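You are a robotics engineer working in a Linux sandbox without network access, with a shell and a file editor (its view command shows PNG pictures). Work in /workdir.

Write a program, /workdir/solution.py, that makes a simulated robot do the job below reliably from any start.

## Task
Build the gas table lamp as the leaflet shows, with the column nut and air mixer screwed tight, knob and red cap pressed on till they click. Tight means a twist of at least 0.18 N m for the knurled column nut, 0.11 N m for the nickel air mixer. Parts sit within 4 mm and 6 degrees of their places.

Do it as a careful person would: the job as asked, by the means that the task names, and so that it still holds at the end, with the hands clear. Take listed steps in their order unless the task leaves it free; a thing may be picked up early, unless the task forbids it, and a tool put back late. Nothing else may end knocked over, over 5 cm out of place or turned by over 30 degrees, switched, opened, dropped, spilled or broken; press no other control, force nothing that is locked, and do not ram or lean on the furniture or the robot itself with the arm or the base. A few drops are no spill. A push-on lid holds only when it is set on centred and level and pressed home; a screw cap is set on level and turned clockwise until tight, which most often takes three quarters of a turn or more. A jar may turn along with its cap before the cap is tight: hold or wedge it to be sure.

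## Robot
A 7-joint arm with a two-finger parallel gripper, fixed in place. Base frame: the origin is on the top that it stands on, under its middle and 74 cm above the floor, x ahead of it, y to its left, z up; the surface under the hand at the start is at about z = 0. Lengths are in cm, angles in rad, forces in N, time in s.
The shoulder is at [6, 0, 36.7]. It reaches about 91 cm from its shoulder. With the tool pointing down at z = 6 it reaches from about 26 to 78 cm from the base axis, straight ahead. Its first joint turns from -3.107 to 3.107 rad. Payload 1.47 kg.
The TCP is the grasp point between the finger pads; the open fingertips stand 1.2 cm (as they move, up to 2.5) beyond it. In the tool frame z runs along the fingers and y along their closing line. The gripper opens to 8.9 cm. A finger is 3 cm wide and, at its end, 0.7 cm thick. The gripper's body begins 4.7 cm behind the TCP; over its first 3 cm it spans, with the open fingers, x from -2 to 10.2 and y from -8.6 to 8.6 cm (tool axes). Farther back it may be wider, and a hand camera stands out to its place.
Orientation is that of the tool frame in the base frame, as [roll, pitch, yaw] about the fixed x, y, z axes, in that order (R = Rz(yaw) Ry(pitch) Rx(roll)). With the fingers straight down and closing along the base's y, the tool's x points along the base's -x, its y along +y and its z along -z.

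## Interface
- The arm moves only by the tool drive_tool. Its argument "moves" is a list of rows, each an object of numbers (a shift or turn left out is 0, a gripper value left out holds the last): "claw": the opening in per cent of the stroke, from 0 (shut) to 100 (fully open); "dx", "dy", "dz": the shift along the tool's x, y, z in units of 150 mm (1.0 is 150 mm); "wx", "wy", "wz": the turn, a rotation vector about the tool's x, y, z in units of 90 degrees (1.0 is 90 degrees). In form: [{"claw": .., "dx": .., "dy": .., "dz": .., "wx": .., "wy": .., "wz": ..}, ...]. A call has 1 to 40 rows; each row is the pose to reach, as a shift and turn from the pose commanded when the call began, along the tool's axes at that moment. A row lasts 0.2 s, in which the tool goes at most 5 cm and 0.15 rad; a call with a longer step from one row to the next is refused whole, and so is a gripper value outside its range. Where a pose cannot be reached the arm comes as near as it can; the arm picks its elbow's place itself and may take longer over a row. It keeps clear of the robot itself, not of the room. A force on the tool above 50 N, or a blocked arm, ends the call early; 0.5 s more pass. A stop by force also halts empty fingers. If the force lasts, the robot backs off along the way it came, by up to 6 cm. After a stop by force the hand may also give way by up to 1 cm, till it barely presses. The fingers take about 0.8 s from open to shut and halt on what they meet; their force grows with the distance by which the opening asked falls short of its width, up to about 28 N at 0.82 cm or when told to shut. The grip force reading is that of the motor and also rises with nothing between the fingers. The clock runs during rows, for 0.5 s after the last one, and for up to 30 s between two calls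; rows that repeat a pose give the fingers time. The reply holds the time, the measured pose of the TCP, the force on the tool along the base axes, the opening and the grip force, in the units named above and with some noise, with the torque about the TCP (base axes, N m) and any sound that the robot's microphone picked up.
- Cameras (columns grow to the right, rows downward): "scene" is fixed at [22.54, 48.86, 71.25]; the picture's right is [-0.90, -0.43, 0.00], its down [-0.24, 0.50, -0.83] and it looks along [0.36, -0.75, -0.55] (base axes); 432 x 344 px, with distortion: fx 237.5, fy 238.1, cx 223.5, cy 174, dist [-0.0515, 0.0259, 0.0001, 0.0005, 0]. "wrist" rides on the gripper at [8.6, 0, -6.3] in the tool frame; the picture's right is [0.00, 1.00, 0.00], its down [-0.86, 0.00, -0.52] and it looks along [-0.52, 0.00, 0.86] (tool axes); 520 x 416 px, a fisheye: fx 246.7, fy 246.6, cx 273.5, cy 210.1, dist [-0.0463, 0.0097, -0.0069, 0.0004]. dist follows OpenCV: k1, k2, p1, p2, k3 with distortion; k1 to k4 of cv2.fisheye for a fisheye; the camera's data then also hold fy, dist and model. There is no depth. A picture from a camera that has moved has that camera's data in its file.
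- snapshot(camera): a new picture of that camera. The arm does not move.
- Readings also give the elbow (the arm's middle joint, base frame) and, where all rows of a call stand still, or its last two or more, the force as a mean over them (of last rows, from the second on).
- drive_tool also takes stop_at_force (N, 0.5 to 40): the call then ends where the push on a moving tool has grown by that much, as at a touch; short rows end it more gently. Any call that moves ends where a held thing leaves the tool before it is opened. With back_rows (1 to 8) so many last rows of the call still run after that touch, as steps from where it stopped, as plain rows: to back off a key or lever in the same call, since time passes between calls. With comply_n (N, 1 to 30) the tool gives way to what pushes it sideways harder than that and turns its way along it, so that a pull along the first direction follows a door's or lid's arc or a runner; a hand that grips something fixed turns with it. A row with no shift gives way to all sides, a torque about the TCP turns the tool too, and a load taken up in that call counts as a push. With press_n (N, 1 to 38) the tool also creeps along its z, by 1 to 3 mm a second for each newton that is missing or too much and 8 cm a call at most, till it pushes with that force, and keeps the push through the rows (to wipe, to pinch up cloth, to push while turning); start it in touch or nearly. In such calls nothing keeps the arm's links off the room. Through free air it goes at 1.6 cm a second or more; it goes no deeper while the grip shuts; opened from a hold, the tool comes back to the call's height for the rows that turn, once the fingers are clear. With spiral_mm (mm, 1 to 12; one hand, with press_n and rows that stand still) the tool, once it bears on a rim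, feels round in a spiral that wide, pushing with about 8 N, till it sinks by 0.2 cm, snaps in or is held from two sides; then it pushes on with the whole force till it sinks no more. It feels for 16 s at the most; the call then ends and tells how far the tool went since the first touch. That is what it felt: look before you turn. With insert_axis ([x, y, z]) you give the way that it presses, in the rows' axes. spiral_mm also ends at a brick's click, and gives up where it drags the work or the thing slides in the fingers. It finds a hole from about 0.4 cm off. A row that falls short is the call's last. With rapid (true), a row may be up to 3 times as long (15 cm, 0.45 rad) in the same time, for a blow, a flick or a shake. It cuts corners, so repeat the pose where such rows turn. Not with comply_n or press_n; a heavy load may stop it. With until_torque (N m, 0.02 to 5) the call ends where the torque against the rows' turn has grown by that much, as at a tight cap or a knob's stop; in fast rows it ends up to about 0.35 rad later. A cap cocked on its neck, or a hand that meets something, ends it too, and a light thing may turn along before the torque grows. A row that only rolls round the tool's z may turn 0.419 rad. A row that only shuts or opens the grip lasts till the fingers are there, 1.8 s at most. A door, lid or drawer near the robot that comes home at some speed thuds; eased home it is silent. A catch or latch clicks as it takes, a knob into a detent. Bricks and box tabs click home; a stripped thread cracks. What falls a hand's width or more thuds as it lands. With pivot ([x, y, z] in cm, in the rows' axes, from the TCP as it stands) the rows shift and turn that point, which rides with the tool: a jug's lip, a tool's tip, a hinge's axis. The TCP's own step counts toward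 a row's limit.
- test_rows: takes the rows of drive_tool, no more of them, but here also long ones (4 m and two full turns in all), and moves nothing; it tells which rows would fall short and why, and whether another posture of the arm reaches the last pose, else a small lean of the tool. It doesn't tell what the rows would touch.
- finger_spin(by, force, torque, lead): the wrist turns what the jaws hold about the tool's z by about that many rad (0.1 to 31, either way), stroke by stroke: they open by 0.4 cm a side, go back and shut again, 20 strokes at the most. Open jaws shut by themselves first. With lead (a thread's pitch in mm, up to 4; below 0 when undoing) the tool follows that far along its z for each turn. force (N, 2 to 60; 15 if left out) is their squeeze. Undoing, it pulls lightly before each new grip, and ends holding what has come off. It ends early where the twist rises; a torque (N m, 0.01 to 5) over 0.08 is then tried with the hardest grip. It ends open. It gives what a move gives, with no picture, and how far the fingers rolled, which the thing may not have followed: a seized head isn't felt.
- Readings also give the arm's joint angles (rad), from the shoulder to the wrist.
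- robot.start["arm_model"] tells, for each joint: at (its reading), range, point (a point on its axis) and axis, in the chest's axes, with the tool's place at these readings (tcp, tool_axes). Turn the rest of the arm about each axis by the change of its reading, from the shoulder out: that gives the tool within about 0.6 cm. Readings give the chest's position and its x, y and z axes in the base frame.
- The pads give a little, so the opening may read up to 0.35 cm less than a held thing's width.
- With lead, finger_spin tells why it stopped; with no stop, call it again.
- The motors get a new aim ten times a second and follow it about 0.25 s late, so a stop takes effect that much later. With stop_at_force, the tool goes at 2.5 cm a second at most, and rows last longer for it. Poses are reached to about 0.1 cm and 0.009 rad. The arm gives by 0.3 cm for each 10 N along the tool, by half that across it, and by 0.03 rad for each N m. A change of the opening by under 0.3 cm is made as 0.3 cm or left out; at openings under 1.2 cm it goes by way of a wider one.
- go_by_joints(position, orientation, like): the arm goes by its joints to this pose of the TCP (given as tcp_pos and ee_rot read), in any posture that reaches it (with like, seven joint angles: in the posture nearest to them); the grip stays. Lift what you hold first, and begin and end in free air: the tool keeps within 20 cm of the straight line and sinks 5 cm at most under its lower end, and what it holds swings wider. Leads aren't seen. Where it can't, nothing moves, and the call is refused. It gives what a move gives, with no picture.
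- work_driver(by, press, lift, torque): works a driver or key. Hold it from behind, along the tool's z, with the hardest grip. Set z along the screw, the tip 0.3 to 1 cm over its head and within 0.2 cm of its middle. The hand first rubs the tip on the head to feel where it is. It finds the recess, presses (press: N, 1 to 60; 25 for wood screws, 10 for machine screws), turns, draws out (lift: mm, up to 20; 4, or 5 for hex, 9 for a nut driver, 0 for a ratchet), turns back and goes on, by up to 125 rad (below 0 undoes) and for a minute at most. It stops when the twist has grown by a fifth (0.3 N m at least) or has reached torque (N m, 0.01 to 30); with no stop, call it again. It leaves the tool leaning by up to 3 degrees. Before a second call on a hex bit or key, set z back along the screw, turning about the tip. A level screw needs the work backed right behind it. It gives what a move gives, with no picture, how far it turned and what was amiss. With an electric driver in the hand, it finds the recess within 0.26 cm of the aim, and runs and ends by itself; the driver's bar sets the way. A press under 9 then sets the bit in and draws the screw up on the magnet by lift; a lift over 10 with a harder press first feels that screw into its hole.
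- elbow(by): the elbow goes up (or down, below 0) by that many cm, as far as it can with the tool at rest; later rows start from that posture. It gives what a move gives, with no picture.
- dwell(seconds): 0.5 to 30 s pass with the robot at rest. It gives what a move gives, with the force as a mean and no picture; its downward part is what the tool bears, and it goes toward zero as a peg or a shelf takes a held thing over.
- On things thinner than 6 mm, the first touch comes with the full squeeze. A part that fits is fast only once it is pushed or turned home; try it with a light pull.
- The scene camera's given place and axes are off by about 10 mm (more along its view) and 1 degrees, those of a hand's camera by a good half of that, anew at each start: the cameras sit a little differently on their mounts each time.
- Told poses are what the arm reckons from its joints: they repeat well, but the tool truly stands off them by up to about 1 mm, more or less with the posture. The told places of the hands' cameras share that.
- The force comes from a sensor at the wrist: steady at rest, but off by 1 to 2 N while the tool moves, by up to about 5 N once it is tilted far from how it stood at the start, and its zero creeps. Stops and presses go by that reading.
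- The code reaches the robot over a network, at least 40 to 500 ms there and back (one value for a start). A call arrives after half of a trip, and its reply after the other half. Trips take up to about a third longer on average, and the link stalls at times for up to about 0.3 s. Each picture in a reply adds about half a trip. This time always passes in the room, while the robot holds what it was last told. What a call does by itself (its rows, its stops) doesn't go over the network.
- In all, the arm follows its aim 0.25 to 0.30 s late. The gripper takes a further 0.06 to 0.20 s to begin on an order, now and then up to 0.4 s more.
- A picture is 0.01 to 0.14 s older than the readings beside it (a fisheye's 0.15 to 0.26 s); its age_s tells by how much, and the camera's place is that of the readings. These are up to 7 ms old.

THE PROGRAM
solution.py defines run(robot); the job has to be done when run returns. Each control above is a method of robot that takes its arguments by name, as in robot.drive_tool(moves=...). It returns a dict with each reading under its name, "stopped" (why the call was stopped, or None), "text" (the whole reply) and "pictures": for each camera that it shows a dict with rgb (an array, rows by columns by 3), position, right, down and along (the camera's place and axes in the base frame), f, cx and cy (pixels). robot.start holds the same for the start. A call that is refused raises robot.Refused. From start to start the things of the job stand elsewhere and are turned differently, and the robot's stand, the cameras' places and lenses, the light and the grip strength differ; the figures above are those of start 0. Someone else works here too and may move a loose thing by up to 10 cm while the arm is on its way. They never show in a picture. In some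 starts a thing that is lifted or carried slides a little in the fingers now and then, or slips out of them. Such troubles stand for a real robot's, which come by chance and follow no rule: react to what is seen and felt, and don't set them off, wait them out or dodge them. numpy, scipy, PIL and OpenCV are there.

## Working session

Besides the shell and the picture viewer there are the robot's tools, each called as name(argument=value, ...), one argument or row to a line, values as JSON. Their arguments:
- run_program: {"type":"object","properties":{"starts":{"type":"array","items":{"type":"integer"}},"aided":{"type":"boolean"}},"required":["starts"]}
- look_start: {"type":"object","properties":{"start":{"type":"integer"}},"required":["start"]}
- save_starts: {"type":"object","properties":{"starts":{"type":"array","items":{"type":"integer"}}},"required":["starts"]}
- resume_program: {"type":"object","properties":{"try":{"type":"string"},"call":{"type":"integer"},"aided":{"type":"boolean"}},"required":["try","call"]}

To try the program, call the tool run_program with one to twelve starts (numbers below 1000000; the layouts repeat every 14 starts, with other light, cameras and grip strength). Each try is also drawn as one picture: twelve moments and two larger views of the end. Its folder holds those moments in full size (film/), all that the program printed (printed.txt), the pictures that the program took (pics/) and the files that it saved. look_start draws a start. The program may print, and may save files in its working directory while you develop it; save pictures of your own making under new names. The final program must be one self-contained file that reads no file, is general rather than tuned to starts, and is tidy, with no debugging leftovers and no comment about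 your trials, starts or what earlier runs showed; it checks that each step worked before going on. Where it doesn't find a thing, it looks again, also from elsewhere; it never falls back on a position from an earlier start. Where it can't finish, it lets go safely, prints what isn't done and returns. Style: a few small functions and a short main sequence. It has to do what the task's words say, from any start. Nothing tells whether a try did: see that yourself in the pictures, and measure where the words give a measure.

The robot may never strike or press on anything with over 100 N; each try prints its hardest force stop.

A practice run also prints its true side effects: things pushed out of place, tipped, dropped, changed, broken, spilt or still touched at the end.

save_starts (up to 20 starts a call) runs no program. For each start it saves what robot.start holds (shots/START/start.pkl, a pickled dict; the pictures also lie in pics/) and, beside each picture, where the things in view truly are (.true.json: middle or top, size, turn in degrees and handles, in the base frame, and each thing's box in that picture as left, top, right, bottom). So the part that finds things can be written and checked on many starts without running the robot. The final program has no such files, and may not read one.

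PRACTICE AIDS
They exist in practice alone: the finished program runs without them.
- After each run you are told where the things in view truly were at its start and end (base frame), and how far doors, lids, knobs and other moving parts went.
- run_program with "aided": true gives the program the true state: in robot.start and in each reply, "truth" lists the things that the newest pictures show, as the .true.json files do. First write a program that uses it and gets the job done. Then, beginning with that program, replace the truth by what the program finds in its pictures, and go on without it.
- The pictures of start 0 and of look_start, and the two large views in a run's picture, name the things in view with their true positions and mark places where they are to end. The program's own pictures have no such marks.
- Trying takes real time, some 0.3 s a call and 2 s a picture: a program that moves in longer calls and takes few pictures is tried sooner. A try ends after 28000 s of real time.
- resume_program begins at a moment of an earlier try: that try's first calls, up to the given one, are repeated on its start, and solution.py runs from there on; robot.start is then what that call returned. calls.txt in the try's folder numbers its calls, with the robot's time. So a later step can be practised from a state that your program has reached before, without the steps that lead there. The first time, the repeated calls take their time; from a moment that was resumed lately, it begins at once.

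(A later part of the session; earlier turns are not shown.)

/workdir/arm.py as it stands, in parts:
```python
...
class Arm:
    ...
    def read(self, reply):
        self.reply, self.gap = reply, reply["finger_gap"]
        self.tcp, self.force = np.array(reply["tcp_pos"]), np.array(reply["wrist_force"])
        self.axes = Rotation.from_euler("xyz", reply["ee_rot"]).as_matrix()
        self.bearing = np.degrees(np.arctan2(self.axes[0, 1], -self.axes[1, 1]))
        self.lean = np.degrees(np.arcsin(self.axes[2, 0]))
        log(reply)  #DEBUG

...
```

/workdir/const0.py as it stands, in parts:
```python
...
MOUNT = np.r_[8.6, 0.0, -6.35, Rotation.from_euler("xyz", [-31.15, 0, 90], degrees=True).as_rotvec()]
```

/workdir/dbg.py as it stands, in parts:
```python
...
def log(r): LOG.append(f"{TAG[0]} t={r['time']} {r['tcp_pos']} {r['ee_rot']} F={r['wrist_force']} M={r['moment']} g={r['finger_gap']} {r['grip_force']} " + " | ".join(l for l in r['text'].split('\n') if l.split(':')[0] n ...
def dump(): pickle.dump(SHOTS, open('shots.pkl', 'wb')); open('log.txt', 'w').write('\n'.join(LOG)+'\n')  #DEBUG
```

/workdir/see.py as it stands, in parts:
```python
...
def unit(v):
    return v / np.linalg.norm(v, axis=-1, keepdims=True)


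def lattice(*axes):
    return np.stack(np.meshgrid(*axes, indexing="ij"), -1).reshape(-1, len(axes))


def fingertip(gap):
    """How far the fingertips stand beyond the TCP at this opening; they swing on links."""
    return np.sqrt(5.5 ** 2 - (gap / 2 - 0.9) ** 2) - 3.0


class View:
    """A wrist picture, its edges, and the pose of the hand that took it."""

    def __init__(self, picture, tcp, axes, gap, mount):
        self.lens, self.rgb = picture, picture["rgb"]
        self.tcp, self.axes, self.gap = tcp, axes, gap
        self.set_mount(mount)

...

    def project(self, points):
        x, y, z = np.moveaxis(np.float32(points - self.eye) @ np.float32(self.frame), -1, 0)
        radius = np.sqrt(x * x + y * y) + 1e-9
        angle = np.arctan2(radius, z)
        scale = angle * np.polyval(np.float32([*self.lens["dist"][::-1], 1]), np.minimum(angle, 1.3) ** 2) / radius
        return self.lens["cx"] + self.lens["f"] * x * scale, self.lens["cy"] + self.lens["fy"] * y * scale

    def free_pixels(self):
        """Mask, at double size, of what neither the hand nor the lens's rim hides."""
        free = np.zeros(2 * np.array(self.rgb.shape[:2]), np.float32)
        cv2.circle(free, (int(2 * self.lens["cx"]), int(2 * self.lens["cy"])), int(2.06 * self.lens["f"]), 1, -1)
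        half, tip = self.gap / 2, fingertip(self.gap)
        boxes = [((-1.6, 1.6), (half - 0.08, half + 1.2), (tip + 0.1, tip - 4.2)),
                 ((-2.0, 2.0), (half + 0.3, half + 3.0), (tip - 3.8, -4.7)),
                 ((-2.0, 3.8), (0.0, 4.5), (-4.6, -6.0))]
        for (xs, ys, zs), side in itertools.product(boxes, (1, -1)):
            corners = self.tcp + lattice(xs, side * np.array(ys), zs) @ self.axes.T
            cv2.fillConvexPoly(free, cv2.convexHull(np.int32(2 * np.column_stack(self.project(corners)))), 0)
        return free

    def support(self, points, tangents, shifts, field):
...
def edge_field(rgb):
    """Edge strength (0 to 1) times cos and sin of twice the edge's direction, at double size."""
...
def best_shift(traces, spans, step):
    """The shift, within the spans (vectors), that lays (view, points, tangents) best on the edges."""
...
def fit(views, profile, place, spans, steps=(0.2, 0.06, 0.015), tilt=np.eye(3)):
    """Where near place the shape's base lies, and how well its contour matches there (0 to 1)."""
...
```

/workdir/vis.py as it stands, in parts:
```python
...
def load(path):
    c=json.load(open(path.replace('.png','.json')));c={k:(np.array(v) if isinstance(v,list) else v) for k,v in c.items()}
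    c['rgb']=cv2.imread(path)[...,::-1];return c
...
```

run_program(
  starts=[0,4,5,8,9,6],
  aided=true,
)

```text
start 0: the program ran to its end; ended at 58 s after 26 calls; force stops 0; side effects: none; picture: runs/007_start0/film.png
truly, at the start (base frame, cm): table lamp foot middle [33.2, -40.5, 5.1], turned -91.0 degrees; brass foot cover middle [19.0, -22.6, 1.6], turned -97.0 degrees; bronze spindle middle [19.2, -53.7, 1.9], turned -90.0 degrees; blue china ball middle [33.3, -61.0, 2.4], turned -90.0 degrees; copper collar middle [19.2, -60.3, 1.4], turned -90.0 degrees; air shutter ring middle [26.2, -60.3, 1.7], turned -90.0 degrees; blued mixing tube middle [40.1, -73.6, 3.3], turned -90.0 degrees; pierced gallery middle [29.0, -23.7, 1.8], turned -97.0 degrees; bronze burner head middle [26.2, -66.9, 1.9], turned -90.0 degrees; white lamp mantle middle [33.1, -73.6, 3.4], turned -90.0 degrees; shade carrier middle [23.1, -8.6, 1.5], turned -97.0 degrees; glass chimney middle [40.9, -62.4, 5.9], turned -90.0 degrees; green glass shade middle [38.2, -10.4, 4.3], turned -97.0 degrees; nickel shade crown middle [38.9, -24.9, 1.5], turned -97.0 degrees; copper smoke cowl middle [36.7, -53.8, 2.5], turned -90.0 degrees; knurled column nut middle [19.2, -66.9, 2.2], turned -90.0 degrees
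truly, at the end (base frame, cm): table lamp foot middle [33.2, -40.5, 5.1], turned -91.0 degrees; brass foot cover middle [19.0, -22.6, 1.6], turned -97.0 degrees; bronze spindle middle [19.2, -53.7, 1.9], turned -90.0 degrees; blue china ball middle [33.3, -61.0, 2.4], turned -90.0 degrees; copper collar middle [19.2, -60.3, 1.4], turned -90.0 degrees; air shutter ring middle [26.2, -60.3, 1.7], turned -90.0 degrees; pierced gallery middle [29.0, -23.7, 1.8], turned -97.0 degrees; bronze burner head middle [26.2, -66.9, 1.9], turned -90.0 degrees; white lamp mantle middle [33.1, -73.6, 3.4], turned -90.0 degrees; shade carrier middle [23.1, -8.6, 1.5], turned -97.0 degrees; glass chimney middle [40.9, -62.4, 5.9], turned -90.0 degrees; green glass shade middle [38.2, -10.4, 4.3], turned -97.0 degrees; nickel shade crown middle [38.9, -24.9, 1.5], turned -97.0 degrees; copper smoke cowl middle [36.7, -53.8, 2.5], turned -90.0 degrees; knurled column nut middle [19.2, -66.9, 2.2], turned -90.0 degrees; nickel air mixer middle [26.2, -53.7, 2.3], turned -90.0 degrees
[(array([ 30.83, -17.62]), array([24.27, 26.07])), (array([ 30.75, -64.25]), array([26.5, 24.5]))]
[(array([46., 36.]), array([46., 20.])), (array([ 31.11, -15.26]), array([25.68, 26.78])), (array([ 31., -64.]), array([27., 25.]))]

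start 4: the program ran to its end; ended at 48 s after 26 calls; force stops 0; side effects: none; picture: runs/007_start4/film.png
truly, at the start (base frame, cm): table lamp foot middle [33.7, -33.4, 5.1], turned -85.0 degrees; brass foot cover middle [20.4, -18.6, 1.6], turned -90.0 degrees; bronze spindle middle [20.1, -47.9, 1.9], turned -88.0 degrees; blue china ball middle [34.4, -54.8, 2.4], turned -88.0 degrees; copper collar middle [20.3, -54.5, 1.4], turned -88.0 degrees; air shutter ring middle [27.3, -54.4, 1.7], turned -88.0 degrees; blued mixing tube middle [41.6, -67.2, 3.3], turned -88.0 degrees; pierced gallery middle [30.4, -18.5, 1.8], turned -90.0 degrees; bronze burner head middle [27.4, -60.9, 1.9], turned -88.0 degrees; white lamp mantle middle [34.6, -67.4, 3.4], turned -88.0 degrees; shade carrier middle [22.7, -4.3, 1.5], turned -90.0 degrees; glass chimney middle [42.0, -56.0, 5.9], turned -88.0 degrees; green glass shade middle [37.9, -4.2, 4.3], turned -90.0 degrees; nickel shade crown middle [40.4, -18.5, 1.5], turned -90.0 degrees; copper smoke cowl middle [37.6, -47.5, 2.5], turned -88.0 degrees; knurled column nut middle [20.4, -61.1, 2.2], turned -88.0 degrees
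truly, at the end (base frame, cm): table lamp foot middle [33.7, -33.4, 5.1], turned -85.0 degrees; brass foot cover middle [20.4, -18.6, 1.6], turned -90.0 degrees; bronze spindle middle [20.1, -47.9, 1.9], turned -88.0 degrees; blue china ball middle [34.4, -54.8, 2.4], turned -88.0 degrees; copper collar middle [20.3, -54.5, 1.4], turned -88.0 degrees; air shutter ring middle [27.3, -54.4, 1.7], turned -88.0 degrees; blued mixing tube middle [41.6, -67.2, 3.3], turned -88.0 degrees; pierced gallery middle [30.4, -18.5, 1.8], turned -90.0 degrees; bronze burner head middle [27.4, -60.9, 1.9], turned -88.0 degrees; white lamp mantle middle [34.6, -67.4, 3.4], turned -88.0 degrees; shade carrier middle [22.7, -4.3, 1.5], turned -90.0 degrees; glass chimney middle [42.0, -56.0, 5.9], turned -88.0 degrees; green glass shade middle [37.9, -4.2, 4.3], turned -90.0 degrees; nickel shade crown middle [40.4, -18.5, 1.5], turned -90.0 degrees; copper smoke cowl middle [37.6, -47.5, 2.5], turned -88.0 degrees; knurled column nut middle [20.4, -61.1, 2.2], turned -88.0 degrees
[(array([ 37.5 , -15.25]), array([10. , 13.5])), (array([ 30.74, -57.13]), array([26.93, 25.  ])), (array([ 21.39, -12.82]), array([10.23, 19.65]))]
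[(array([ 30.76, -57.24]), array([27.17, 24.94])), (array([ 30. , -10.5]), array([27., 24.]))]

start 5: the program ran to its end; ended at 51 s after 26 calls; force stops 0; side effects: none; picture: runs/007_start5/film.png
truly, at the start (base frame, cm): table lamp foot middle [31.1, -38.9, 5.1], turned -85.0 degrees; brass foot cover middle [21.3, -22.3, 1.6], turned -88.0 degrees; bronze spindle middle [21.3, -54.0, 1.9], turned -90.0 degrees; blue china ball middle [35.4, -61.2, 2.4], turned -90.0 degrees; copper collar middle [21.3, -60.6, 1.4], turned -90.0 degrees; air shutter ring middle [28.3, -60.6, 1.7], turned -90.0 degrees; blued mixing tube middle [42.3, -73.8, 3.3], turned -90.0 degrees; pierced gallery middle [31.3, -21.9, 1.8], turned -88.0 degrees; bronze burner head middle [28.3, -67.2, 1.9], turned -90.0 degrees; white lamp mantle middle [35.3, -73.8, 3.4], turned -90.0 degrees; shade carrier middle [23.2, -7.9, 1.5], turned -88.0 degrees; glass chimney middle [43.0, -62.6, 5.9], turned -90.0 degrees; green glass shade middle [38.4, -7.4, 4.3], turned -88.0 degrees; nickel shade crown middle [41.3, -21.6, 1.5], turned -88.0 degrees; copper smoke cowl middle [38.8, -54.0, 2.5], turned -90.0 degrees; knurled column nut middle [21.3, -67.2, 2.2], turned -90.0 degrees
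truly, at the end (base frame, cm): table lamp foot middle [31.1, -38.9, 5.1], turned -85.0 degrees; brass foot cover middle [21.3, -22.3, 1.6], turned -88.0 degrees; bronze spindle middle [21.3, -54.0, 1.9], turned -90.0 degrees; blue china ball middle [35.4, -61.2, 2.4], turned -90.0 degrees; copper collar middle [21.3, -60.6, 1.4], turned -90.0 degrees; air shutter ring middle [28.3, -60.6, 1.7], turned -90.0 degrees; blued mixing tube middle [42.3, -73.8, 3.3], turned -90.0 degrees; pierced gallery middle [31.3, -21.9, 1.8], turned -88.0 degrees; bronze burner head middle [28.3, -67.2, 1.9], turned -90.0 degrees; white lamp mantle middle [35.3, -73.8, 3.4], turned -90.0 degrees; shade carrier middle [23.2, -7.9, 1.5], turned -88.0 degrees; glass chimney middle [43.0, -62.6, 5.9], turned -90.0 degrees; green glass shade middle [38.4, -7.4, 4.3], turned -88.0 degrees; nickel shade crown middle [41.3, -21.6, 1.5], turned -88.0 degrees; copper smoke cowl middle [38.8, -54.0, 2.5], turned -90.0 degrees; knurled column nut middle [21.3, -67.2, 2.2], turned -90.0 degrees
[(array([ 31.  , -64.25]), array([25. , 23.5]))]
[(array([ 31.75, -63.75]), array([26.5, 24.5])), (array([ 31.25, -16.25]), array([26.5, 20.5]))]

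start 8: the program ran to its end; ended at 54 s after 28 calls; force stops 0; side effects: none; picture: runs/007_start8/film.png
truly, at the start (base frame, cm): table lamp foot middle [34.0, -38.9, 5.1], turned -101.0 degrees; brass foot cover middle [21.3, -22.8, 1.6], turned -85.0 degrees; bronze spindle middle [21.3, -54.0, 1.9], turned -90.0 degrees; blue china ball middle [35.4, -61.2, 2.4], turned -90.0 degrees; copper collar middle [21.3, -60.6, 1.4], turned -90.0 degrees; air shutter ring middle [28.3, -60.6, 1.7], turned -90.0 degrees; blued mixing tube middle [42.3, -73.8, 3.3], turned -90.0 degrees; pierced gallery middle [31.3, -22.0, 1.8], turned -85.0 degrees; bronze burner head middle [28.3, -67.2, 1.9], turned -90.0 degrees; white lamp mantle middle [35.3, -73.8, 3.4], turned -90.0 degrees; shade carrier middle [22.5, -8.4, 1.5], turned -85.0 degrees; glass chimney middle [43.0, -62.6, 5.9], turned -90.0 degrees; green glass shade middle [37.6, -7.1, 4.3], turned -85.0 degrees; nickel shade crown middle [41.2, -21.1, 1.5], turned -85.0 degrees; copper smoke cowl middle [38.8, -54.0, 2.5], turned -90.0 degrees; knurled column nut middle [21.3, -67.2, 2.2], turned -90.0 degrees
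truly, at the end (base frame, cm): table lamp foot middle [34.0, -38.9, 5.1], turned -101.0 degrees; brass foot cover middle [21.3, -22.8, 1.6], turned -85.0 degrees; bronze spindle middle [21.3, -54.0, 1.9], turned -90.0 degrees; blue china ball middle [35.4, -61.2, 2.4], turned -90.0 degrees; copper collar middle [21.3, -60.6, 1.4], turned -90.0 degrees; air shutter ring middle [28.3, -60.6, 1.7], turned -90.0 degrees; blued mixing tube middle [42.3, -73.8, 3.3], turned -90.0 degrees; pierced gallery middle [31.3, -22.0, 1.8], turned -85.0 degrees; bronze burner head middle [28.3, -67.2, 1.9], turned -90.0 degrees; white lamp mantle middle [35.3, -73.8, 3.4], turned -90.0 degrees; shade carrier middle [22.5, -8.4, 1.5], turned -85.0 degrees; glass chimney middle [43.0, -62.6, 5.9], turned -90.0 degrees; green glass shade middle [37.6, -7.1, 4.3], turned -85.0 degrees; nickel shade crown middle [41.2, -21.1, 1.5], turned -85.0 degrees; copper smoke cowl middle [38.8, -54.0, 2.5], turned -90.0 degrees; knurled column nut middle [21.3, -67.2, 2.2], turned -90.0 degrees
[(array([46.75, 34.75]), array([45.5, 16.5])), (array([ 34.09, -59.7 ]), array([23.09, 11.95])), (array([ 30.63, -13.88]), array([27.4 , 25.64]))]
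[(array([ 34.09, -59.7 ]), array([23.09, 11.95])), (array([ 30.75, -13.91]), array([27.47, 26.1 ])), (array([36.25, 49.  ]), array([67.5, 45. ]))]
[(array([ 31.75, -65.25]), array([27.5, 24.5])), (array([ 30.65, -13.93]), array([27.45, 25.54])), (array([36.25, 49.  ]), array([67.5, 45. ]))]

start 9: the program ran to its end; ended at 46 s after 26 calls; force stops 0; side effects: none; picture: runs/007_start9/film.png
truly, at the start (base frame, cm): table lamp foot middle [25.8, -40.0, 5.1], turned -93.0 degrees; brass foot cover middle [16.8, -22.8, 1.6], turned -90.0 degrees; bronze spindle middle [16.3, -54.0, 1.9], turned -90.0 degrees; blue china ball middle [30.4, -61.2, 2.4], turned -90.0 degrees; copper collar middle [16.3, -60.6, 1.4], turned -90.0 degrees; air shutter ring middle [23.3, -60.6, 1.7], turned -90.0 degrees; blued mixing tube middle [37.3, -73.8, 3.3], turned -90.0 degrees; pierced gallery middle [26.8, -22.8, 1.8], turned -90.0 degrees; bronze burner head middle [23.3, -67.2, 1.9], turned -90.0 degrees; white lamp mantle middle [30.3, -73.8, 3.4], turned -90.0 degrees; shade carrier middle [19.2, -8.5, 1.5], turned -90.0 degrees; glass chimney middle [38.0, -62.6, 5.9], turned -90.0 degrees; green glass shade middle [34.4, -8.5, 4.3], turned -90.0 degrees; nickel shade crown middle [36.8, -22.8, 1.5], turned -90.0 degrees; copper smoke cowl middle [33.8, -54.0, 2.5], turned -90.0 degrees; knurled column nut middle [16.3, -67.2, 2.2], turned -90.0 degrees
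truly, at the end (base frame, cm): table lamp foot middle [25.8, -40.0, 5.1], turned -93.0 degrees; brass foot cover middle [16.8, -22.8, 1.6], turned -90.0 degrees; bronze spindle middle [16.3, -54.0, 1.9], turned -90.0 degrees; blue china ball middle [30.4, -61.2, 2.4], turned -90.0 degrees; copper collar middle [16.3, -60.6, 1.4], turned -90.0 degrees; air shutter ring middle [23.3, -60.6, 1.7], turned -90.0 degrees; pierced gallery middle [26.8, -22.8, 1.8], turned -90.0 degrees; shade carrier middle [19.2, -8.5, 1.5], turned -90.0 degrees; glass chimney middle [38.0, -62.6, 5.9], turned -90.0 degrees; green glass shade middle [34.4, -8.5, 4.3], turned -90.0 degrees; nickel shade crown middle [36.8, -22.8, 1.5], turned -90.0 degrees; copper smoke cowl middle [33.8, -54.0, 2.5], turned -90.0 degrees; knurled column nut middle [16.3, -67.2, 2.2], turned -90.0 degrees; nickel air mixer middle [23.3, -54.0, 2.3], turned -90.0 degrees; lamp shade parts board middle [26.8, -14.0, 0.5], turned -90.0 degrees; lantern plinth middle [21.8, 11.0, 6.9], turned -90.0 degrees
[(array([ 26.25, -13.5 ]), array([26.5, 25. ])), (array([ 26.  , -63.25]), array([27. , 24.5]))]
[(array([42.75, 36.  ]), array([41.5, 19. ])), (array([ 26.  , -13.75]), array([27. , 25.5])), (array([ 26.  , -63.25]), array([27. , 24.5]))]

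start 6: the program ran to its end; ended at 52 s after 26 calls; force stops 0; side effects: none; picture: runs/007_start6/film.png
truly, at the start (base frame, cm): table lamp foot middle [32.8, -38.2, 5.1], turned -92.0 degrees; brass foot cover middle [21.4, -21.4, 1.6], turned -89.0 degrees; bronze spindle middle [19.9, -53.4, 1.9], turned -87.0 degrees; blue china ball middle [34.4, -59.8, 2.4], turned -87.0 degrees; copper collar middle [20.3, -60.0, 1.4], turned -87.0 degrees; air shutter ring middle [27.3, -59.6, 1.7], turned -87.0 degrees; blued mixing tube middle [42.1, -72.0, 3.3], turned -87.0 degrees; pierced gallery middle [31.4, -21.2, 1.8], turned -89.0 degrees; bronze burner head middle [27.7, -66.2, 1.9], turned -87.0 degrees; white lamp mantle middle [35.1, -72.4, 3.4], turned -87.0 degrees; shade carrier middle [23.6, -7.1, 1.5], turned -89.0 degrees; glass chimney middle [42.1, -60.7, 5.9], turned -87.0 degrees; green glass shade middle [38.8, -6.8, 4.3], turned -89.0 degrees; nickel shade crown middle [41.4, -21.1, 1.5], turned -89.0 degrees; copper smoke cowl middle [37.4, -52.4, 2.5], turned -87.0 degrees; knurled column nut middle [20.7, -66.6, 2.2], turned -87.0 degrees
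truly, at the end (base frame, cm): table lamp foot middle [32.8, -38.2, 5.1], turned -92.0 degrees; brass foot cover middle [21.4, -21.4, 1.6], turned -89.0 degrees; bronze spindle middle [19.9, -53.4, 1.9], turned -87.0 degrees; blue china ball middle [34.4, -59.8, 2.4], turned -87.0 degrees; copper collar middle [20.3, -60.0, 1.4], turned -87.0 degrees; air shutter ring middle [27.3, -59.6, 1.7], turned -87.0 degrees; blued mixing tube middle [42.1, -72.0, 3.3], turned -87.0 degrees; pierced gallery middle [31.4, -21.2, 1.8], turned -89.0 degrees; bronze burner head middle [27.7, -66.2, 1.9], turned -87.0 degrees; white lamp mantle middle [35.1, -72.4, 3.4], turned -87.0 degrees; shade carrier middle [23.6, -7.1, 1.5], turned -89.0 degrees; glass chimney middle [42.1, -60.7, 5.9], turned -87.0 degrees; green glass shade middle [38.8, -6.8, 4.3], turned -89.0 degrees; nickel shade crown middle [41.4, -21.1, 1.5], turned -89.0 degrees; copper smoke cowl middle [37.4, -52.4, 2.5], turned -87.0 degrees; knurled column nut middle [20.7, -66.6, 2.2], turned -87.0 degrees
[(array([ 34.67, -10.97]), array([16.48, 26.09])), (array([ 31.17, -62.53]), array([26.5, 24. ]))]
[(array([ 33.5 , -11.75]), array([23. , 24.5])), (array([44.75, 37.75]), array([49.5, 20.5])), (array([ 31.17, -62.53]), array([26.5, 24. ]))]
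```

```bash
cd /workdir; cat > kit.py <<'E'

# ---------------------------------------------------------------- the kit

def shape(text):
    return np.array([point.split(",") for point in text.split()], float)


# Half cross-sections as "radius,height": up the outside, over the top, down the bore.
PROFILES = {name: shape(text) for name, text in {
    "foot": "6.58,0 6.58,.55 6,.9 5.5,1.2 3,1.5 .46,1.6 .46,10 .4,10.2 0,10.2 0,0",
    "valve": ".9,.8 .9,2.9 .45,2.9 .45,.8",
    "nipple": ".73,1.2 .73,1.8 .4,1.8 .4,3.05 .25,3.2 0,3.25 0,1.2",
    "holder": "1.15,0 1.15,1.15 .7,1.15 .7,0",
    "red cap": ".8,0 .8,1.63 0,1.8 0,0",
    "knob": ".35,0 .35,1.2 .6,1.2 .6,2 1.3,2 1.3,2.9 0,3 0,0",
    "foot cover": "2.89,0 2.89,.65 1.8,1.13 .5,1.38 .5,0",
    "spindle": "1.3,0 1.3,.2 1.06,.45 1.28,1 1.08,1.6 1.22,1.8 1.22,2 .49,2 .49,0",
    "china ball": "1.1,0 1.85,.55 2.2,1.1 2.28,1.5 2.2,1.9 1.85,2.45 1.1,3 .5,3 .5,0",
    "collar": "1.38,0 1.4,.9 1.2,1 .52,.98 .52,0",
    "column nut": "1.3,0 1.3,1.33 .4,1.6 .4,2.35 .27,2.6 0,2.6 0,0",
    "air mixer": "1.6,0 1.6,.35 1.18,.37 1.18,2.78 .78,2.78 .7,0",
    "shutter ring": "1.48,0 1.5,1.6 1.24,1.57 1.24,0",
    "mixing tube": ".66,0 .66,1.4 1.18,1.4 1.18,2.5 .66,2.55 .66,4.75 .48,4.8 .48,0",
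    "gallery": "2.95,0 2.95,.33 2.55,.33 2.55,1.62 2.3,1.62 2.28,.33 .7,.33 .7,0",
    "burner head": "1.33,0 1.35,.4 .98,.4 .98,1.9 .75,2 .75,0",
    "mantle": "1.34,0 1.35,1.18 1.25,1.2 1.2,3.5 .95,4.2 .55,4.75 0,5 0,0",
    "shade carrier": "6.48,0 6.5,.8 6.32,.75 6.2,.3 5.52,.3 5.52,0 2.95,0 2.95,1.12 2.58,1.12 2.58,0",
    "chimney": "2.2,0 2.2,10 1.97,10 1.97,0",
    "shade": "6.14,0 5.95,1.4 5.45,2.65 4.75,3.7 3.8,4.55 2.6,5.15 2.57,6.75 2.3,6.8 2.3,0",
    "shade crown": "2.95,0 2.95,1 2.85,1.2 2.28,1.2 2.28,0",
    "smoke cowl": "1.9,0 1.9,.8 2.4,.8 2.4,1.08 .68,2.05 .68,2.98 0,3.2 0,0",
}.items()}
E
cat > calib.py <<'E'

def rays(view, pixels):
    """Unit directions, in the camera's axes, of fisheye pixels."""
    lens = view.lens
    flat = (pixels - [lens["cx"], lens["cy"]]) / [lens["f"], lens["fy"]]
    angle = radius = np.linalg.norm(flat, axis=1, keepdims=True)
    for _ in range(8):
        angle = radius / np.polyval([*lens["dist"][::-1], 1], angle ** 2)
    return np.hstack([unit(flat) * np.sin(angle), np.cos(angle)])


def matched_rays(views):
    """Features seen twice: the two views' numbers, and the two directions."""
    sift, found, numbers, directions = cv2.SIFT_create(contrastThreshold=0.02, enable_precise_upscale=True), [], [], []
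    for view in views:
        keys, looks = sift.detectAndCompute(view.rgb, np.uint8(view.free[::2, ::2]))
        found.append((rays(view, np.array([key.pt for key in keys])), looks))
    for i, j in itertools.combinations(range(len(views)), 2):
        for best, second in cv2.BFMatcher().knnMatch(found[i][1], found[j][1], k=2):
            if best.distance < 0.75 * second.distance:
                numbers.append((i, j))
                directions.append((found[i][0][best.queryIdx], found[j][0][best.trainIdx]))
    return np.array(numbers), np.array(directions)


def finger_edges(view):
    """The edges of the finger pads that stand out against the room."""
    half, tip, run = view.gap / 2 + FG[0], fingertip(view.gap) + FG[1], np.linspace(0.1, 0.9, 16)
    points, tangents = [], []
    for side in (1, -1):
        for start, end in (((1.4, half, tip), (-1.4, half, tip)), ((FG[2], half, tip), (FG[2], half, tip - 3.5)),
                           ((1.5, half + 0.2, tip + FG[3]), (1.5, half + 0.7, tip + FG[3])),
                           ((1.5, half + FG[4], tip), (1.5, half + FG[4], tip - 1.5))):
            points += [(np.array(start) + t * np.subtract(end, start)) * [1, side, 1] for t in run]
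            tangents += [unit(np.subtract(end, start))] * len(run)
    return view, view.tcp + points @ view.axes.T, tangents @ view.axes.T
FG=[0.05,-.15,-1.4,.1,.7]
E
cat > t_cal.py <<'E'
for f in 'see const0 dbg arm kit calib'.split(): exec(open(f+'.py').read())
np.set_printoptions(precision=3)
out={}
for s in (0,4,5,8,9,6):
    S=pickle.load(open(f'runs/007_start{s}/shots.pkl','rb'))
    views=[View(*x[1:]) for x in S]
    num,dirs=matched_rays(views)
    tcp=np.array([v.tcp for v in views]);axes=np.array([v.axes for v in views])
    def miss(m,num,dirs):
        a,b=np.einsum('nkij,nkj->kni',(axes@Rotation.from_rotvec(m[3:]).as_matrix())[num],dirs)
        eyes=tcp+axes@m[:3];t=eyes[num[:,1]]-eyes[num[:,0]]
        return 247*np.sum(np.cross(a,b)*t,1)/np.sqrt(np.sum(np.cross(t,a)**2+np.cross(t,b)**2,1))
    m=MOUNT
    for sc in (5,1.5,.5):
        k=abs(miss(m,num,dirs))<6*sc
        m=least_squares(miss,m,args=(num[k],dirs[k]),loss='cauchy',f_scale=sc,x_scale='jac').x
    print(s,k.sum(),np.median(abs(miss(m,num[k],dirs[k]))).round(2),m[:3],(Rotation.from_rotvec(m[3:])*Rotation.from_rotvec(MOUNT[3:]).inv()).as_rotvec(degrees=True),np.bincount(num[k].ravel()))
    pic=dict(views[0].lens,rgb=np.mean([v.rgb for v in views],0))
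    v=View(pic,np.zeros(3),np.eye(3),views[0].gap,m)
    tr=finger_edges(v);d=np.zeros(3)
    for span,st in ((.5,.1),(.1,.02),(.02,.005)):
        e,sc=best_shift([(v,tr[1]+d,tr[2])],np.eye(3)*span,st);d+=e
    print('    fingers',d,sc)
    out[s]=(m,v,d)
print(MOUNT[:3]+[.017,.038,0]+Rotation.from_rotvec(MOUNT[3:]).apply([.49,.569,.006]),Rotation.from_rotvec(MOUNT[3:]).apply([-.406,-.476,.481]))
ims=[]
for s in (0,8,9):
    m,v,d=out[s]
    im=cv2.resize((255*(v.rgb[...,::-1]/255)**.5).astype('u1'),None,fx=4,fy=4,interpolation=cv2.INTER_CUBIC)
    im[cv2.resize(v.free,None,fx=2,fy=2)==0,1]+=12
    for u,w in zip(*v.project(finger_edges(v)[1]+d)): cv2.circle(im,(round(u*4+1.5),round(w*4+1.5)),1,(0,0,255),-1)
    ims.append(im[230*4:350*4,90*4:440*4])
cv2.imwrite('v/a.png',np.vstack(ims[:2]))
pickle.dump({s:o[0] for s,o in out.items()},open('mounts.pkl','wb'))
E
time python t_cal.py
```

```text
0 1819 0.29 [ 8.119  0.589 -6.736] [ 0.204 -0.333  0.75 ] [329 141 532 514 383 263 406 103 210 312 192 144 109]
    fingers [0.15  0.15  0.595] 0.1744228
4 3409 0.26 [ 9.185 -0.2   -6.83 ] [-0.394 -0.437  0.499] [423 611 614 625 461 312 539 166 290 453 666 807 851]
    fingers [0.115 0.245 0.595] 0.15186907
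5 1712 0.21 [ 8.789  0.938 -7.377] [ 0.357 -0.32  -0.2  ] [306 441 430 472 297 150 295 123 191 334 190 123  72]
    fingers [ 0.32  -0.315  0.175] 0.16920578
8 1834 0.31 [ 7.777 -0.448 -5.424] [-0.172  0.308  0.132] [205  78 307 482 490 329 263 394 107 166 310 191 188 158]
    fingers [ 0.605 -0.305  0.38 ] 0.1663178
9 2809 0.27 [ 9.176 -0.353 -6.193] [-0.106  0.235 -0.234] [372  83 602 531 421 316 478  96 159 313 654 799 794]
    fingers [0.6  0.22 0.38] 0.15774101
6 1529 0.3 [ 8.356 -0.18  -5.558] [-0.641  0.199 -0.318] [262 135 428 404 324 246 402  65 141 248 117 152 134]
    fingers [-0.12   0.225  0.53 ] 0.15260041
[ 8.127  0.528 -6.639] [ 0.159 -0.406  0.658]
real	0m29.232s
user	0m36.982s
sys	0m2.083s
```

View /workdir/v/a.png

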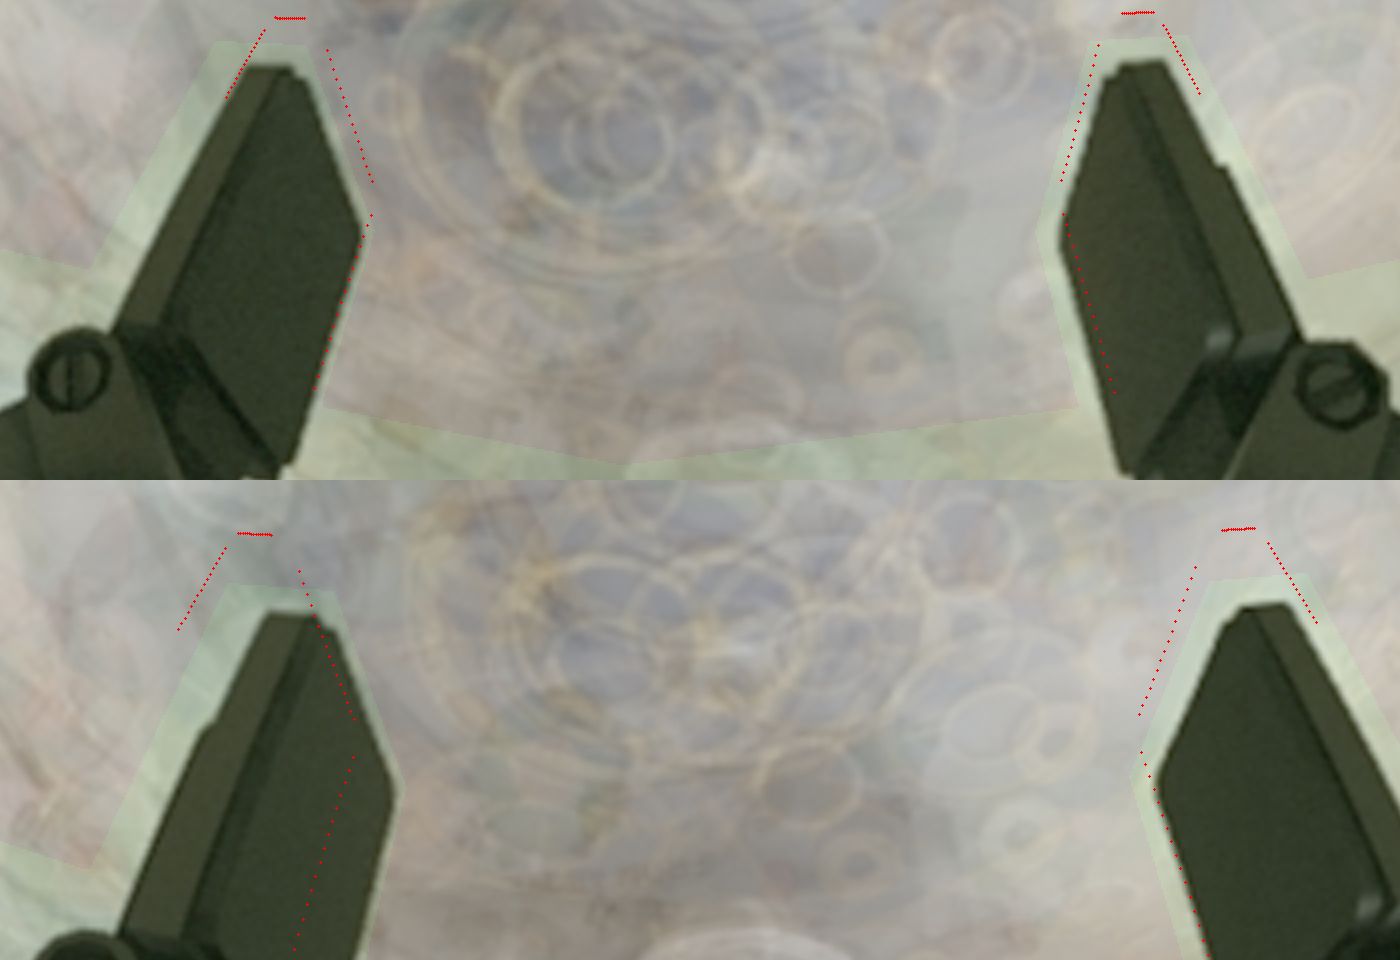

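```bash
cd /workdir; cat > t_cal2.py <<'E'
for f in 'see const0 dbg arm kit calib'.split(): exec(open(f+'.py').read())
np.set_printoptions(precision=3)
M=pickle.load(open('mounts.pkl','rb'))
for s,m in M.items():
    S=pickle.load(open(f'runs/007_start{s}/shots.pkl','rb'))
    pic=dict(S[0][1],rgb=np.mean([x[1]['rgb'] for x in S],0))
    v=View(pic,np.zeros(3),np.eye(3),S[0][4],m)
    v.fields['fine']=np.dstack([edge_field(v.rgb),np.ones_like(v.free)])
    tr=finger_edges(v);d=np.zeros(3)
    for span,st in ((.4,.05),(.1,.02),(.02,.005)):
        e,sc=best_shift([(v,tr[1]+d,tr[2])],np.eye(3)*span,st);d+=e
    ax=[(0,0,1),(0,1,0),(0,0,1),(0,1,0)]*2
    print(s,S[0][4],d,round(sc,2),np.array([best_shift([(v,tr[1][16*i:16*i+16],tr[2][16*i:16*i+16])],[np.array(ax[i])*.3],.005)[0].sum() for i in range(8)]))
E
python t_cal2.py
```

```text
0 8.88 [-0.05  0.06  0.01] 0.75 [-0.045  0.025 -0.08   0.055  0.165  0.1   -0.095  0.04 ]
4 8.89 [-0.085  0.     0.09 ] 0.76 [ 0.15  -0.05  -0.04  -0.025  0.165  0.045 -0.02   0.015]
5 8.88 [-0.05   0.055  0.015] 0.74 [-0.04   0.025 -0.075  0.05   0.175  0.1   -0.07   0.02 ]
8 8.88 [-0.065  0.07   0.01 ] 0.67 [-0.035  0.01  -0.115  0.07   0.195  0.115 -0.075  0.065]
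9 8.89 [-0.085  0.05  -0.14 ] 0.74 [-0.15   0.    -0.25   0.035  0.015  0.095 -0.245  0.06 ]
6 8.88 [-0.075  0.03   0.05 ] 0.8 [ 0.055 -0.005 -0.06  -0.005  0.165  0.065 -0.045  0.055]
```

```bash
cd /workdir; python - <<'E'
s=open('see.py').read()
a=s.index("    def __init__(self, picture");b=s.index("    def project")
s=s[:a]+'''    def __init__(self, picture, tcp, axes, gap, mount, mask_hand=True):
        self.lens, self.rgb = picture, picture["rgb"]
        self.tcp, self.axes, self.gap = tcp, axes, gap
        self.eye, self.frame = tcp + axes @ mount[:3], axes @ Rotation.from_rotvec(mount[3:]).as_matrix()
        self.free = np.zeros(2 * np.array(self.rgb.shape[:2]), np.float32)
        cv2.circle(self.free, (int(2 * picture["cx"]), int(2 * picture["cy"])), int(2.06 * picture["f"]), 1, -1)
        if mask_hand:
            self.mask_hand()
        fine = np.dstack([edge_field(self.rgb), np.ones_like(self.free)]) * self.free[..., None]
        self.fields = {"fine": fine, "coarse": cv2.GaussianBlur(fine, None, 2.2)}

'''+s[b:]
a=s.index("    def free_pixels");b=s.index("        half, tip = self.gap")
s=s[:a]+"    def mask_hand(self):\n"+s[b:]
s=s.replace("cv2.fillConvexPoly(free,","cv2.fillConvexPoly(self.free,").replace("        return free\n","")
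open('see.py','w').write(s)
s=open('calib.py').read()
s=s[:s.index("def finger_edges")]+'''def tcp_in_camera(views, mount):
    """Where the TCP lies in the camera's axes, by the outline of the open fingers."""
    picture = dict(views[0].lens, rgb=np.mean([view.rgb for view in views], 0))
    view = View(picture, np.zeros(3), np.eye(3), views[0].gap, mount, mask_hand=False)
    pad, tip = view.gap / 2 + 0.06, fingertip(view.gap) - 0.1
    edges = np.array([[(1.33, pad, tip), (-1.47, pad, tip)], [(-1.47, pad, tip), (-1.47, pad, tip - 3.5)],
                      [(1.43, pad + 0.2, tip + 0.1), (1.43, pad + 0.7, tip + 0.1)],
                      [(1.43, pad + 0.7, tip), (1.43, pad + 0.7, tip - 1.5)]])
    starts, ends = np.concatenate([edges, edges * [1, -1, 1]]).swapaxes(0, 1)
    points = np.linspace(starts, ends, 20)[2:-2].reshape(-1, 3)
    tangents, tcp = np.tile(unit(ends - starts), (16, 1)), np.zeros(3)
    for span, step in ((0.6, 0.06), (0.08, 0.01)):
        tcp = tcp + best_shift([(view, points + tcp, tangents)], span * np.eye(3), step)[0]
    return (tcp - view.eye) @ view.frame


def calibrate(views):
    """The camera's true place and turn on the hand: rays to a feature meet, the fingers show where they are."""
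    numbers, directions = matched_rays(views)
    tcps, axes = np.array([view.tcp for view in views]), np.array([view.axes for view in views])

    def misses(mount):
        a, b = np.einsum("nkij,nkj->kni", (axes @ Rotation.from_rotvec(mount[3:]).as_matrix())[numbers], directions)
        base = np.diff((tcps + axes @ mount[:3])[numbers], axis=1)[:, 0]
        spread = np.sqrt(np.sum(np.cross(base, a) ** 2 + np.cross(base, b) ** 2, 1)) + 1e-9
        return views[0].lens["f"] * np.sum(np.cross(a, b) * base, 1) / spread

    def mount_at(turn):
        return np.r_[-Rotation.from_rotvec(turn).apply(tcp), turn]

    mount = MOUNT
    for pixels in (5, 1.5, 0.5):
        mount = least_squares(misses, mount, loss="cauchy", f_scale=pixels, x_scale=[1, 1, 1, .03, .03, .03]).x
    tcp = tcp_in_camera(views, mount)
    return mount_at(least_squares(lambda turn: misses(mount_at(turn)), mount[3:], loss="cauchy", f_scale=0.5).x)
'''
open('calib.py','w').write(s)
E
cat > t_find.py <<'E'
for f in 'see const0 dbg arm kit calib'.split(): exec(open(f+'.py').read())
import json,sys
def truth(s):
    T={}
    for c in ('wrist','scene'):
        for t in json.load(open(f'shots/{s%14}/pics/000_{c}.true.json'))['things']: T[t['name']]=t
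    out={n:np.array(t['centre'][:2]) for k,t in T.items() for n in PROFILES if k.endswith(n)}
    a=np.radians(T['bronze spindle']['yaw']+90);R=np.array([[np.cos(a),-np.sin(a)],[np.sin(a),np.cos(a)]])
    out['air mixer']=out['spindle']+R@[7,0];out['knob']=out['column nut']+R@[0,-6.6];out['red cap']=out['burner head']+R@[0,-6.6];out.setdefault('mixing tube',out['mantle']+R@[7,0])
    a=np.radians(T['table lamp foot']['yaw']);d=np.array([np.cos(a),np.sin(a)]);out['foot']=out['foot']-1.4*d;out['valve']=out['foot']+6.2*d;out['nipple']=out['foot']-5.2*d
    return out
if __name__=='__main__':
  M={}
  for s in (0,4,5,8,9,6):
    S=pickle.load(open(f'runs/007_start{s}/shots.pkl','rb'))
    m=M[s]=calibrate([View(*x[1:]) for x in S]);views=[View(*x[1:5],m) for x in S];T=truth(s)
    E=[]
    for n,p in T.items():
        p=np.r_[p,0 if n in('foot','valve','nipple') else .9]
        vs=sorted(views,key=lambda v:np.linalg.norm(v.eye-p))[:6]
        q,sc=fit(vs,PROFILES[n],p,np.eye(3)*.3,(.06,.015));E.append([*(q-p),sc])
    E=np.array(E);print(s,m[:3],E.mean(0),E.std(0));print('  z',E[:,2]);print('  s',E[:,3])
  print(list(T))
  pickle.dump(M,open('mounts.pkl','wb'))
E
time python t_find.py
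```

```text
0 [ 8.11  0.52 -6.71] [ 0.01 -0.05 -0.06  0.53] [0.07 0.05 0.1  0.11]
  z [-0.24 -0.12  0.   -0.04 -0.07 -0.04 -0.12 -0.06 -0.04 -0.03 -0.17 -0.07 -0.15 -0.15 -0.02  0.02 -0.02 -0.24  0.02  0.09  0.17]
  s [0.63 0.71 0.56 0.68 0.69 0.57 0.35 0.52 0.52 0.5  0.53 0.31 0.5  0.67 0.56 0.5  0.53 0.37 0.65 0.44 0.39]
4 [ 9.23 -0.21 -6.89] [ 0.01 -0.05 -0.03  0.55] [0.04 0.06 0.09 0.11]
  z [-0.13 -0.05  0.02 -0.06 -0.02 -0.06 -0.14  0.   -0.04 -0.06  0.   -0.07 -0.23 -0.02  0.    0.05  0.   -0.19  0.06  0.03  0.2 ]
  s [0.67 0.73 0.61 0.69 0.69 0.59 0.36 0.52 0.53 0.52 0.56 0.3  0.55 0.69 0.59 0.53 0.54 0.41 0.67 0.45 0.4 ]
5 [ 8.79  0.86 -7.36] [ 0.03 -0.04 -0.02  0.59] [0.03 0.04 0.09 0.12]
  z [-0.13  0.    0.   -0.06 -0.06 -0.03 -0.17  0.09 -0.04 -0.15  0.   -0.06 -0.05 -0.03  0.02  0.05  0.03 -0.21  0.02  0.08  0.22]
  s [0.71 0.77 0.63 0.77 0.73 0.64 0.4  0.57 0.57 0.54 0.59 0.38 0.58 0.73 0.62 0.56 0.55 0.42 0.71 0.45 0.4 ]
8 [ 7.79 -0.54 -5.39] [ 0.02 -0.06  0.05  0.55] [0.03 0.06 0.1  0.11]
  z [-0.15 -0.06  0.12  0.11  0.12  0.11  0.02  0.    0.09  0.12 -0.06  0.06 -0.07 -0.15  0.15  0.18  0.12 -0.06  0.15  0.23  0.03]
  s [0.58 0.73 0.6  0.69 0.68 0.59 0.37 0.52 0.57 0.52 0.55 0.32 0.53 0.69 0.61 0.58 0.55 0.39 0.68 0.43 0.36]
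9 [ 9.21 -0.43 -6.01] [ 0.03  0.09 -0.11  0.58] [0.07 0.06 0.14 0.12]
  z [-0.22  0.   -0.07 -0.18 -0.14 -0.19 -0.36  0.06 -0.2  -0.17  0.09 -0.26 -0.18 -0.1  -0.12 -0.07 -0.1  -0.3  -0.07  0.    0.26]
  s [0.7  0.77 0.62 0.73 0.72 0.62 0.38 0.57 0.58 0.51 0.58 0.36 0.55 0.69 0.63 0.59 0.57 0.41 0.69 0.47 0.4 ]
6 [ 8.38 -0.21 -5.57] [ 0.11 -0.06 -0.06  0.52] [0.04 0.06 0.11 0.11]
  z [-0.26 -0.06  0.   -0.07 -0.04 -0.03 -0.18 -0.02 -0.05 -0.05 -0.1  -0.09 -0.15 -0.1  -0.02  0.02  0.03 -0.34  0.03  0.08  0.21]
  s [0.64 0.7  0.56 0.63 0.67 0.54 0.32 0.5  0.52 0.49 0.53 0.27 0.5  0.65 0.55 0.54 0.52 0.36 0.63 0.43 0.42]
['foot', 'foot cover', 'spindle', 'china ball', 'collar', 'shutter ring', 'mixing tube', 'gallery', 'burner head', 'mantle', 'shade carrier', 'chimney', 'shade', 'shade crown', 'smoke cowl', 'column nut', 'air mixer', 'knob', 'red cap', 'valve', 'nipple']
real	0m52.577s
user	1m1.226s
sys	0m2.836s
```

```bash
cd /workdir; cat > t_conf.py <<'E'
exec(open('t_find.py').read().split("if __name__")[0])
M=pickle.load(open('mounts.pkl','rb'))
def shows(view,p):
    u,v=view.project(p[None,None]);return cv2.remap(view.free,2*u,2*v,0)[0,0]>0
def colour(views,prof,place):
    out=[]
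    top=prof[:prof[:,1].argmax()+1]
    for view in views:
        t=np.linspace(0,len(top)-1,12);r,z=[np.interp(t,np.arange(len(top)),top[:,k]) for k in (0,1)]
        a=np.arctan2(*(view.eye-place)[1::-1])+np.linspace(-1.2,1.2,9)[:,None]
        P=place+np.stack(np.broadcast_arrays((r-.12)*np.cos(a),(r-.12)*np.sin(a),z),-1)
        out.append(cv2.remap(view.rgb,*view.project(P),1).reshape(-1,3))
    c=np.log(np.vstack(out)+8.);return np.median(c[:,0]-c[:,1]),np.median(c[:,1]-c[:,2]),np.median(c[:,1])
COL={}
for s in M:
    S=pickle.load(open(f'runs/007_start{s}/shots.pkl','rb'));views=[View(*x[1:5],M[s]) for x in S];T=truth(s)
    for n,p in T.items():
        p=np.r_[p,0 if n in('foot','valve','nipple') else .9]
        vs=sorted([v for v in views if shows(v,p)],key=lambda v:np.linalg.norm(v.eye-p))[:5]
        COL.setdefault(n,[]).append(colour(vs,PROFILES[n],p))
    if s not in (6,): continue
    tiles=lattice(np.arange(17,47,6),np.arange(-76,2,6),[.9])
    TV=[sorted([v for v in views if shows(v,p)],key=lambda v:np.linalg.norm(v.eye-p))[:5] for p in tiles]
    for n in T:
        if n in('valve','nipple'): continue
        t0=time.time()
        R=[fit(vs[:3],PROFILES[n],p*[1,1,n!='foot'],np.eye(3)[:2]*3,(.3,))+(vs,) for p,vs in zip(tiles,TV)]
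        R.sort(key=lambda r:-r[1])
        R=[fit(vs,PROFILES[n],p,np.eye(3)[:2]*.4,(.08,))+(i,) for i,(p,_,vs) in enumerate(R[:10])];R.sort(key=lambda r:-r[1])
        def nm(p):
            k=min(T,key=lambda k:np.linalg.norm(T[k]-p[:2]));return f'{k}@{np.linalg.norm(T[k]-p[:2]):.1f}'
        print(n,f'{time.time()-t0:.1f}s',[(nm(p),round(float(sc),2),i) for p,sc,i in R[:4]])
for n,c in COL.items(): print(n,np.mean(c,0),np.std(c,0))
E
time python t_conf.py
```

```text
foot 0.8s [('foot@0.1', 0.61, 1), ('foot@0.1', 0.6, 0), ('shade carrier@0.4', 0.31, 3), ('shade carrier@0.3', 0.28, 2)]
foot cover 0.6s [('foot cover@0.2', 0.69, 0), ('shade carrier@0.1', 0.47, 1), ('shade carrier@0.1', 0.46, 3), ('gallery@0.3', 0.45, 5)]
spindle 0.6s [('spindle@0.1', 0.55, 1), ('spindle@0.1', 0.54, 0), ('burner head@0.1', 0.42, 5), ('collar@0.2', 0.42, 4)]
china ball 0.3s [('china ball@0.2', 0.65, 0), ('smoke cowl@0.1', 0.32, 1), ('shade carrier@0.9', 0.29, 5), ('gallery@0.2', 0.24, 4)]
collar 0.5s [('collar@0.1', 0.67, 7), ('collar@0.1', 0.67, 0), ('burner head@0.2', 0.48, 1), ('shutter ring@0.2', 0.44, 2)]
shutter ring 0.6s [('shutter ring@0.2', 0.53, 0), ('column nut@0.2', 0.46, 1), ('column nut@0.2', 0.43, 7), ('spindle@0.2', 0.41, 2)]
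mixing tube 0.5s [('mixing tube@0.0', 0.29, 0), ('mantle@0.2', 0.2, 1), ('air mixer@0.2', 0.18, 4), ('spindle@0.1', 0.17, 3)]
gallery 1.2s [('gallery@0.2', 0.5, 6), ('gallery@0.2', 0.49, 1), ('foot cover@0.3', 0.43, 0), ('shade crown@0.5', 0.42, 2)]
burner head 0.6s [('burner head@0.2', 0.52, 0), ('shutter ring@0.0', 0.37, 1), ('collar@0.2', 0.33, 2), ('spindle@0.5', 0.33, 6)]
mantle 0.4s [('column nut@0.1', 0.5, 1), ('mantle@0.0', 0.46, 3), ('shutter ring@0.3', 0.43, 0), ('collar@0.2', 0.42, 2)]
shade carrier 2.1s [('shade carrier@0.1', 0.53, 0), ('shade carrier@0.1', 0.52, 1), ('shade@0.4', 0.25, 2), ('shade@0.4', 0.24, 4)]
chimney 0.6s [('chimney@0.1', 0.26, 0), ('chimney@0.2', 0.26, 1), ('china ball@0.2', 0.19, 2), ('smoke cowl@0.1', 0.17, 4)]
shade 0.8s [('shade@0.1', 0.48, 0), ('shade@0.1', 0.48, 1), ('shade@0.4', 0.27, 4), ('shade@0.4', 0.27, 5)]
shade crown 0.8s [('shade crown@0.1', 0.64, 0), ('gallery@0.2', 0.5, 4), ('gallery@0.2', 0.47, 5), ('foot cover@0.3', 0.47, 1)]
smoke cowl 0.5s [('smoke cowl@0.1', 0.55, 0), ('smoke cowl@0.2', 0.51, 8), ('shade carrier@0.1', 0.47, 3), ('shade carrier@0.1', 0.46, 2)]
column nut 0.5s [('column nut@0.1', 0.53, 3), ('column nut@0.2', 0.49, 7), ('collar@0.3', 0.4, 2), ('burner head@0.2', 0.39, 1)]
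air mixer 0.6s [('air mixer@0.1', 0.5, 2), ('shutter ring@0.2', 0.37, 0), ('burner head@0.3', 0.33, 5), ('collar@0.2', 0.3, 9)]
knob 0.5s [('spindle@0.3', 0.32, 9), ('spindle@0.3', 0.32, 1), ('air mixer@0.1', 0.31, 2), ('knob@0.2', 0.3, 5)]
red cap 0.3s [('red cap@0.2', 0.6, 0), ('red cap@0.2', 0.6, 1), ('valve@0.1', 0.35, 2), ('burner head@0.2', 0.35, 4)]
foot [0.11 0.14 3.94] [0.03 0.04 0.23]
foot cover [0.2  0.6  4.92] [0.02 0.04 0.08]
spindle [0.31 0.52 4.49] [0.03 0.04 0.09]
china ball [-0.56 -0.46  4.01] [0.06 0.03 0.15]
collar [0.32 0.21 4.73] [0.06 0.04 0.1 ]
shutter ring [0.1  0.29 4.41] [0.03 0.07 0.2 ]
mixing tube [ 0.05 -0.01  3.47] [0.02 0.04 0.16]
gallery [0.16 0.5  5.02] [0.02 0.04 0.09]
burner head [0.38 0.49 4.12] [0.03 0.03 0.15]
mantle [0.04 0.07 5.13] [0.02 0.02 0.05]
shade carrier [0.12 0.36 4.84] [0.03 0.04 0.1 ]
chimney [-0.05 -0.04  4.55] [0.02 0.03 0.07]
shade [-0.93  0.58  4.39] [0.04 0.05 0.16]
shade crown [0.04 0.04 4.43] [0.02 0.01 0.15]
smoke cowl [0.52 0.6  4.47] [0.06 0.05 0.22]
column nut [0.18 0.49 4.81] [0.02 0.06 0.1 ]
air mixer [0.03 0.05 4.89] [0.02 0.02 0.09]
knob [0.09 0.09 3.69] [0.02 0.04 0.19]
red cap [0.95 0.24 4.09] [0.05 0.03 0.08]
valve [0.23 0.56 4.38] [0.01 0.04 0.09]
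nipple [0.23 0.66 4.66] [0.07 0.17 0.28]
real	0m25.632s
user	0m24.851s
sys	0m1.318s
```

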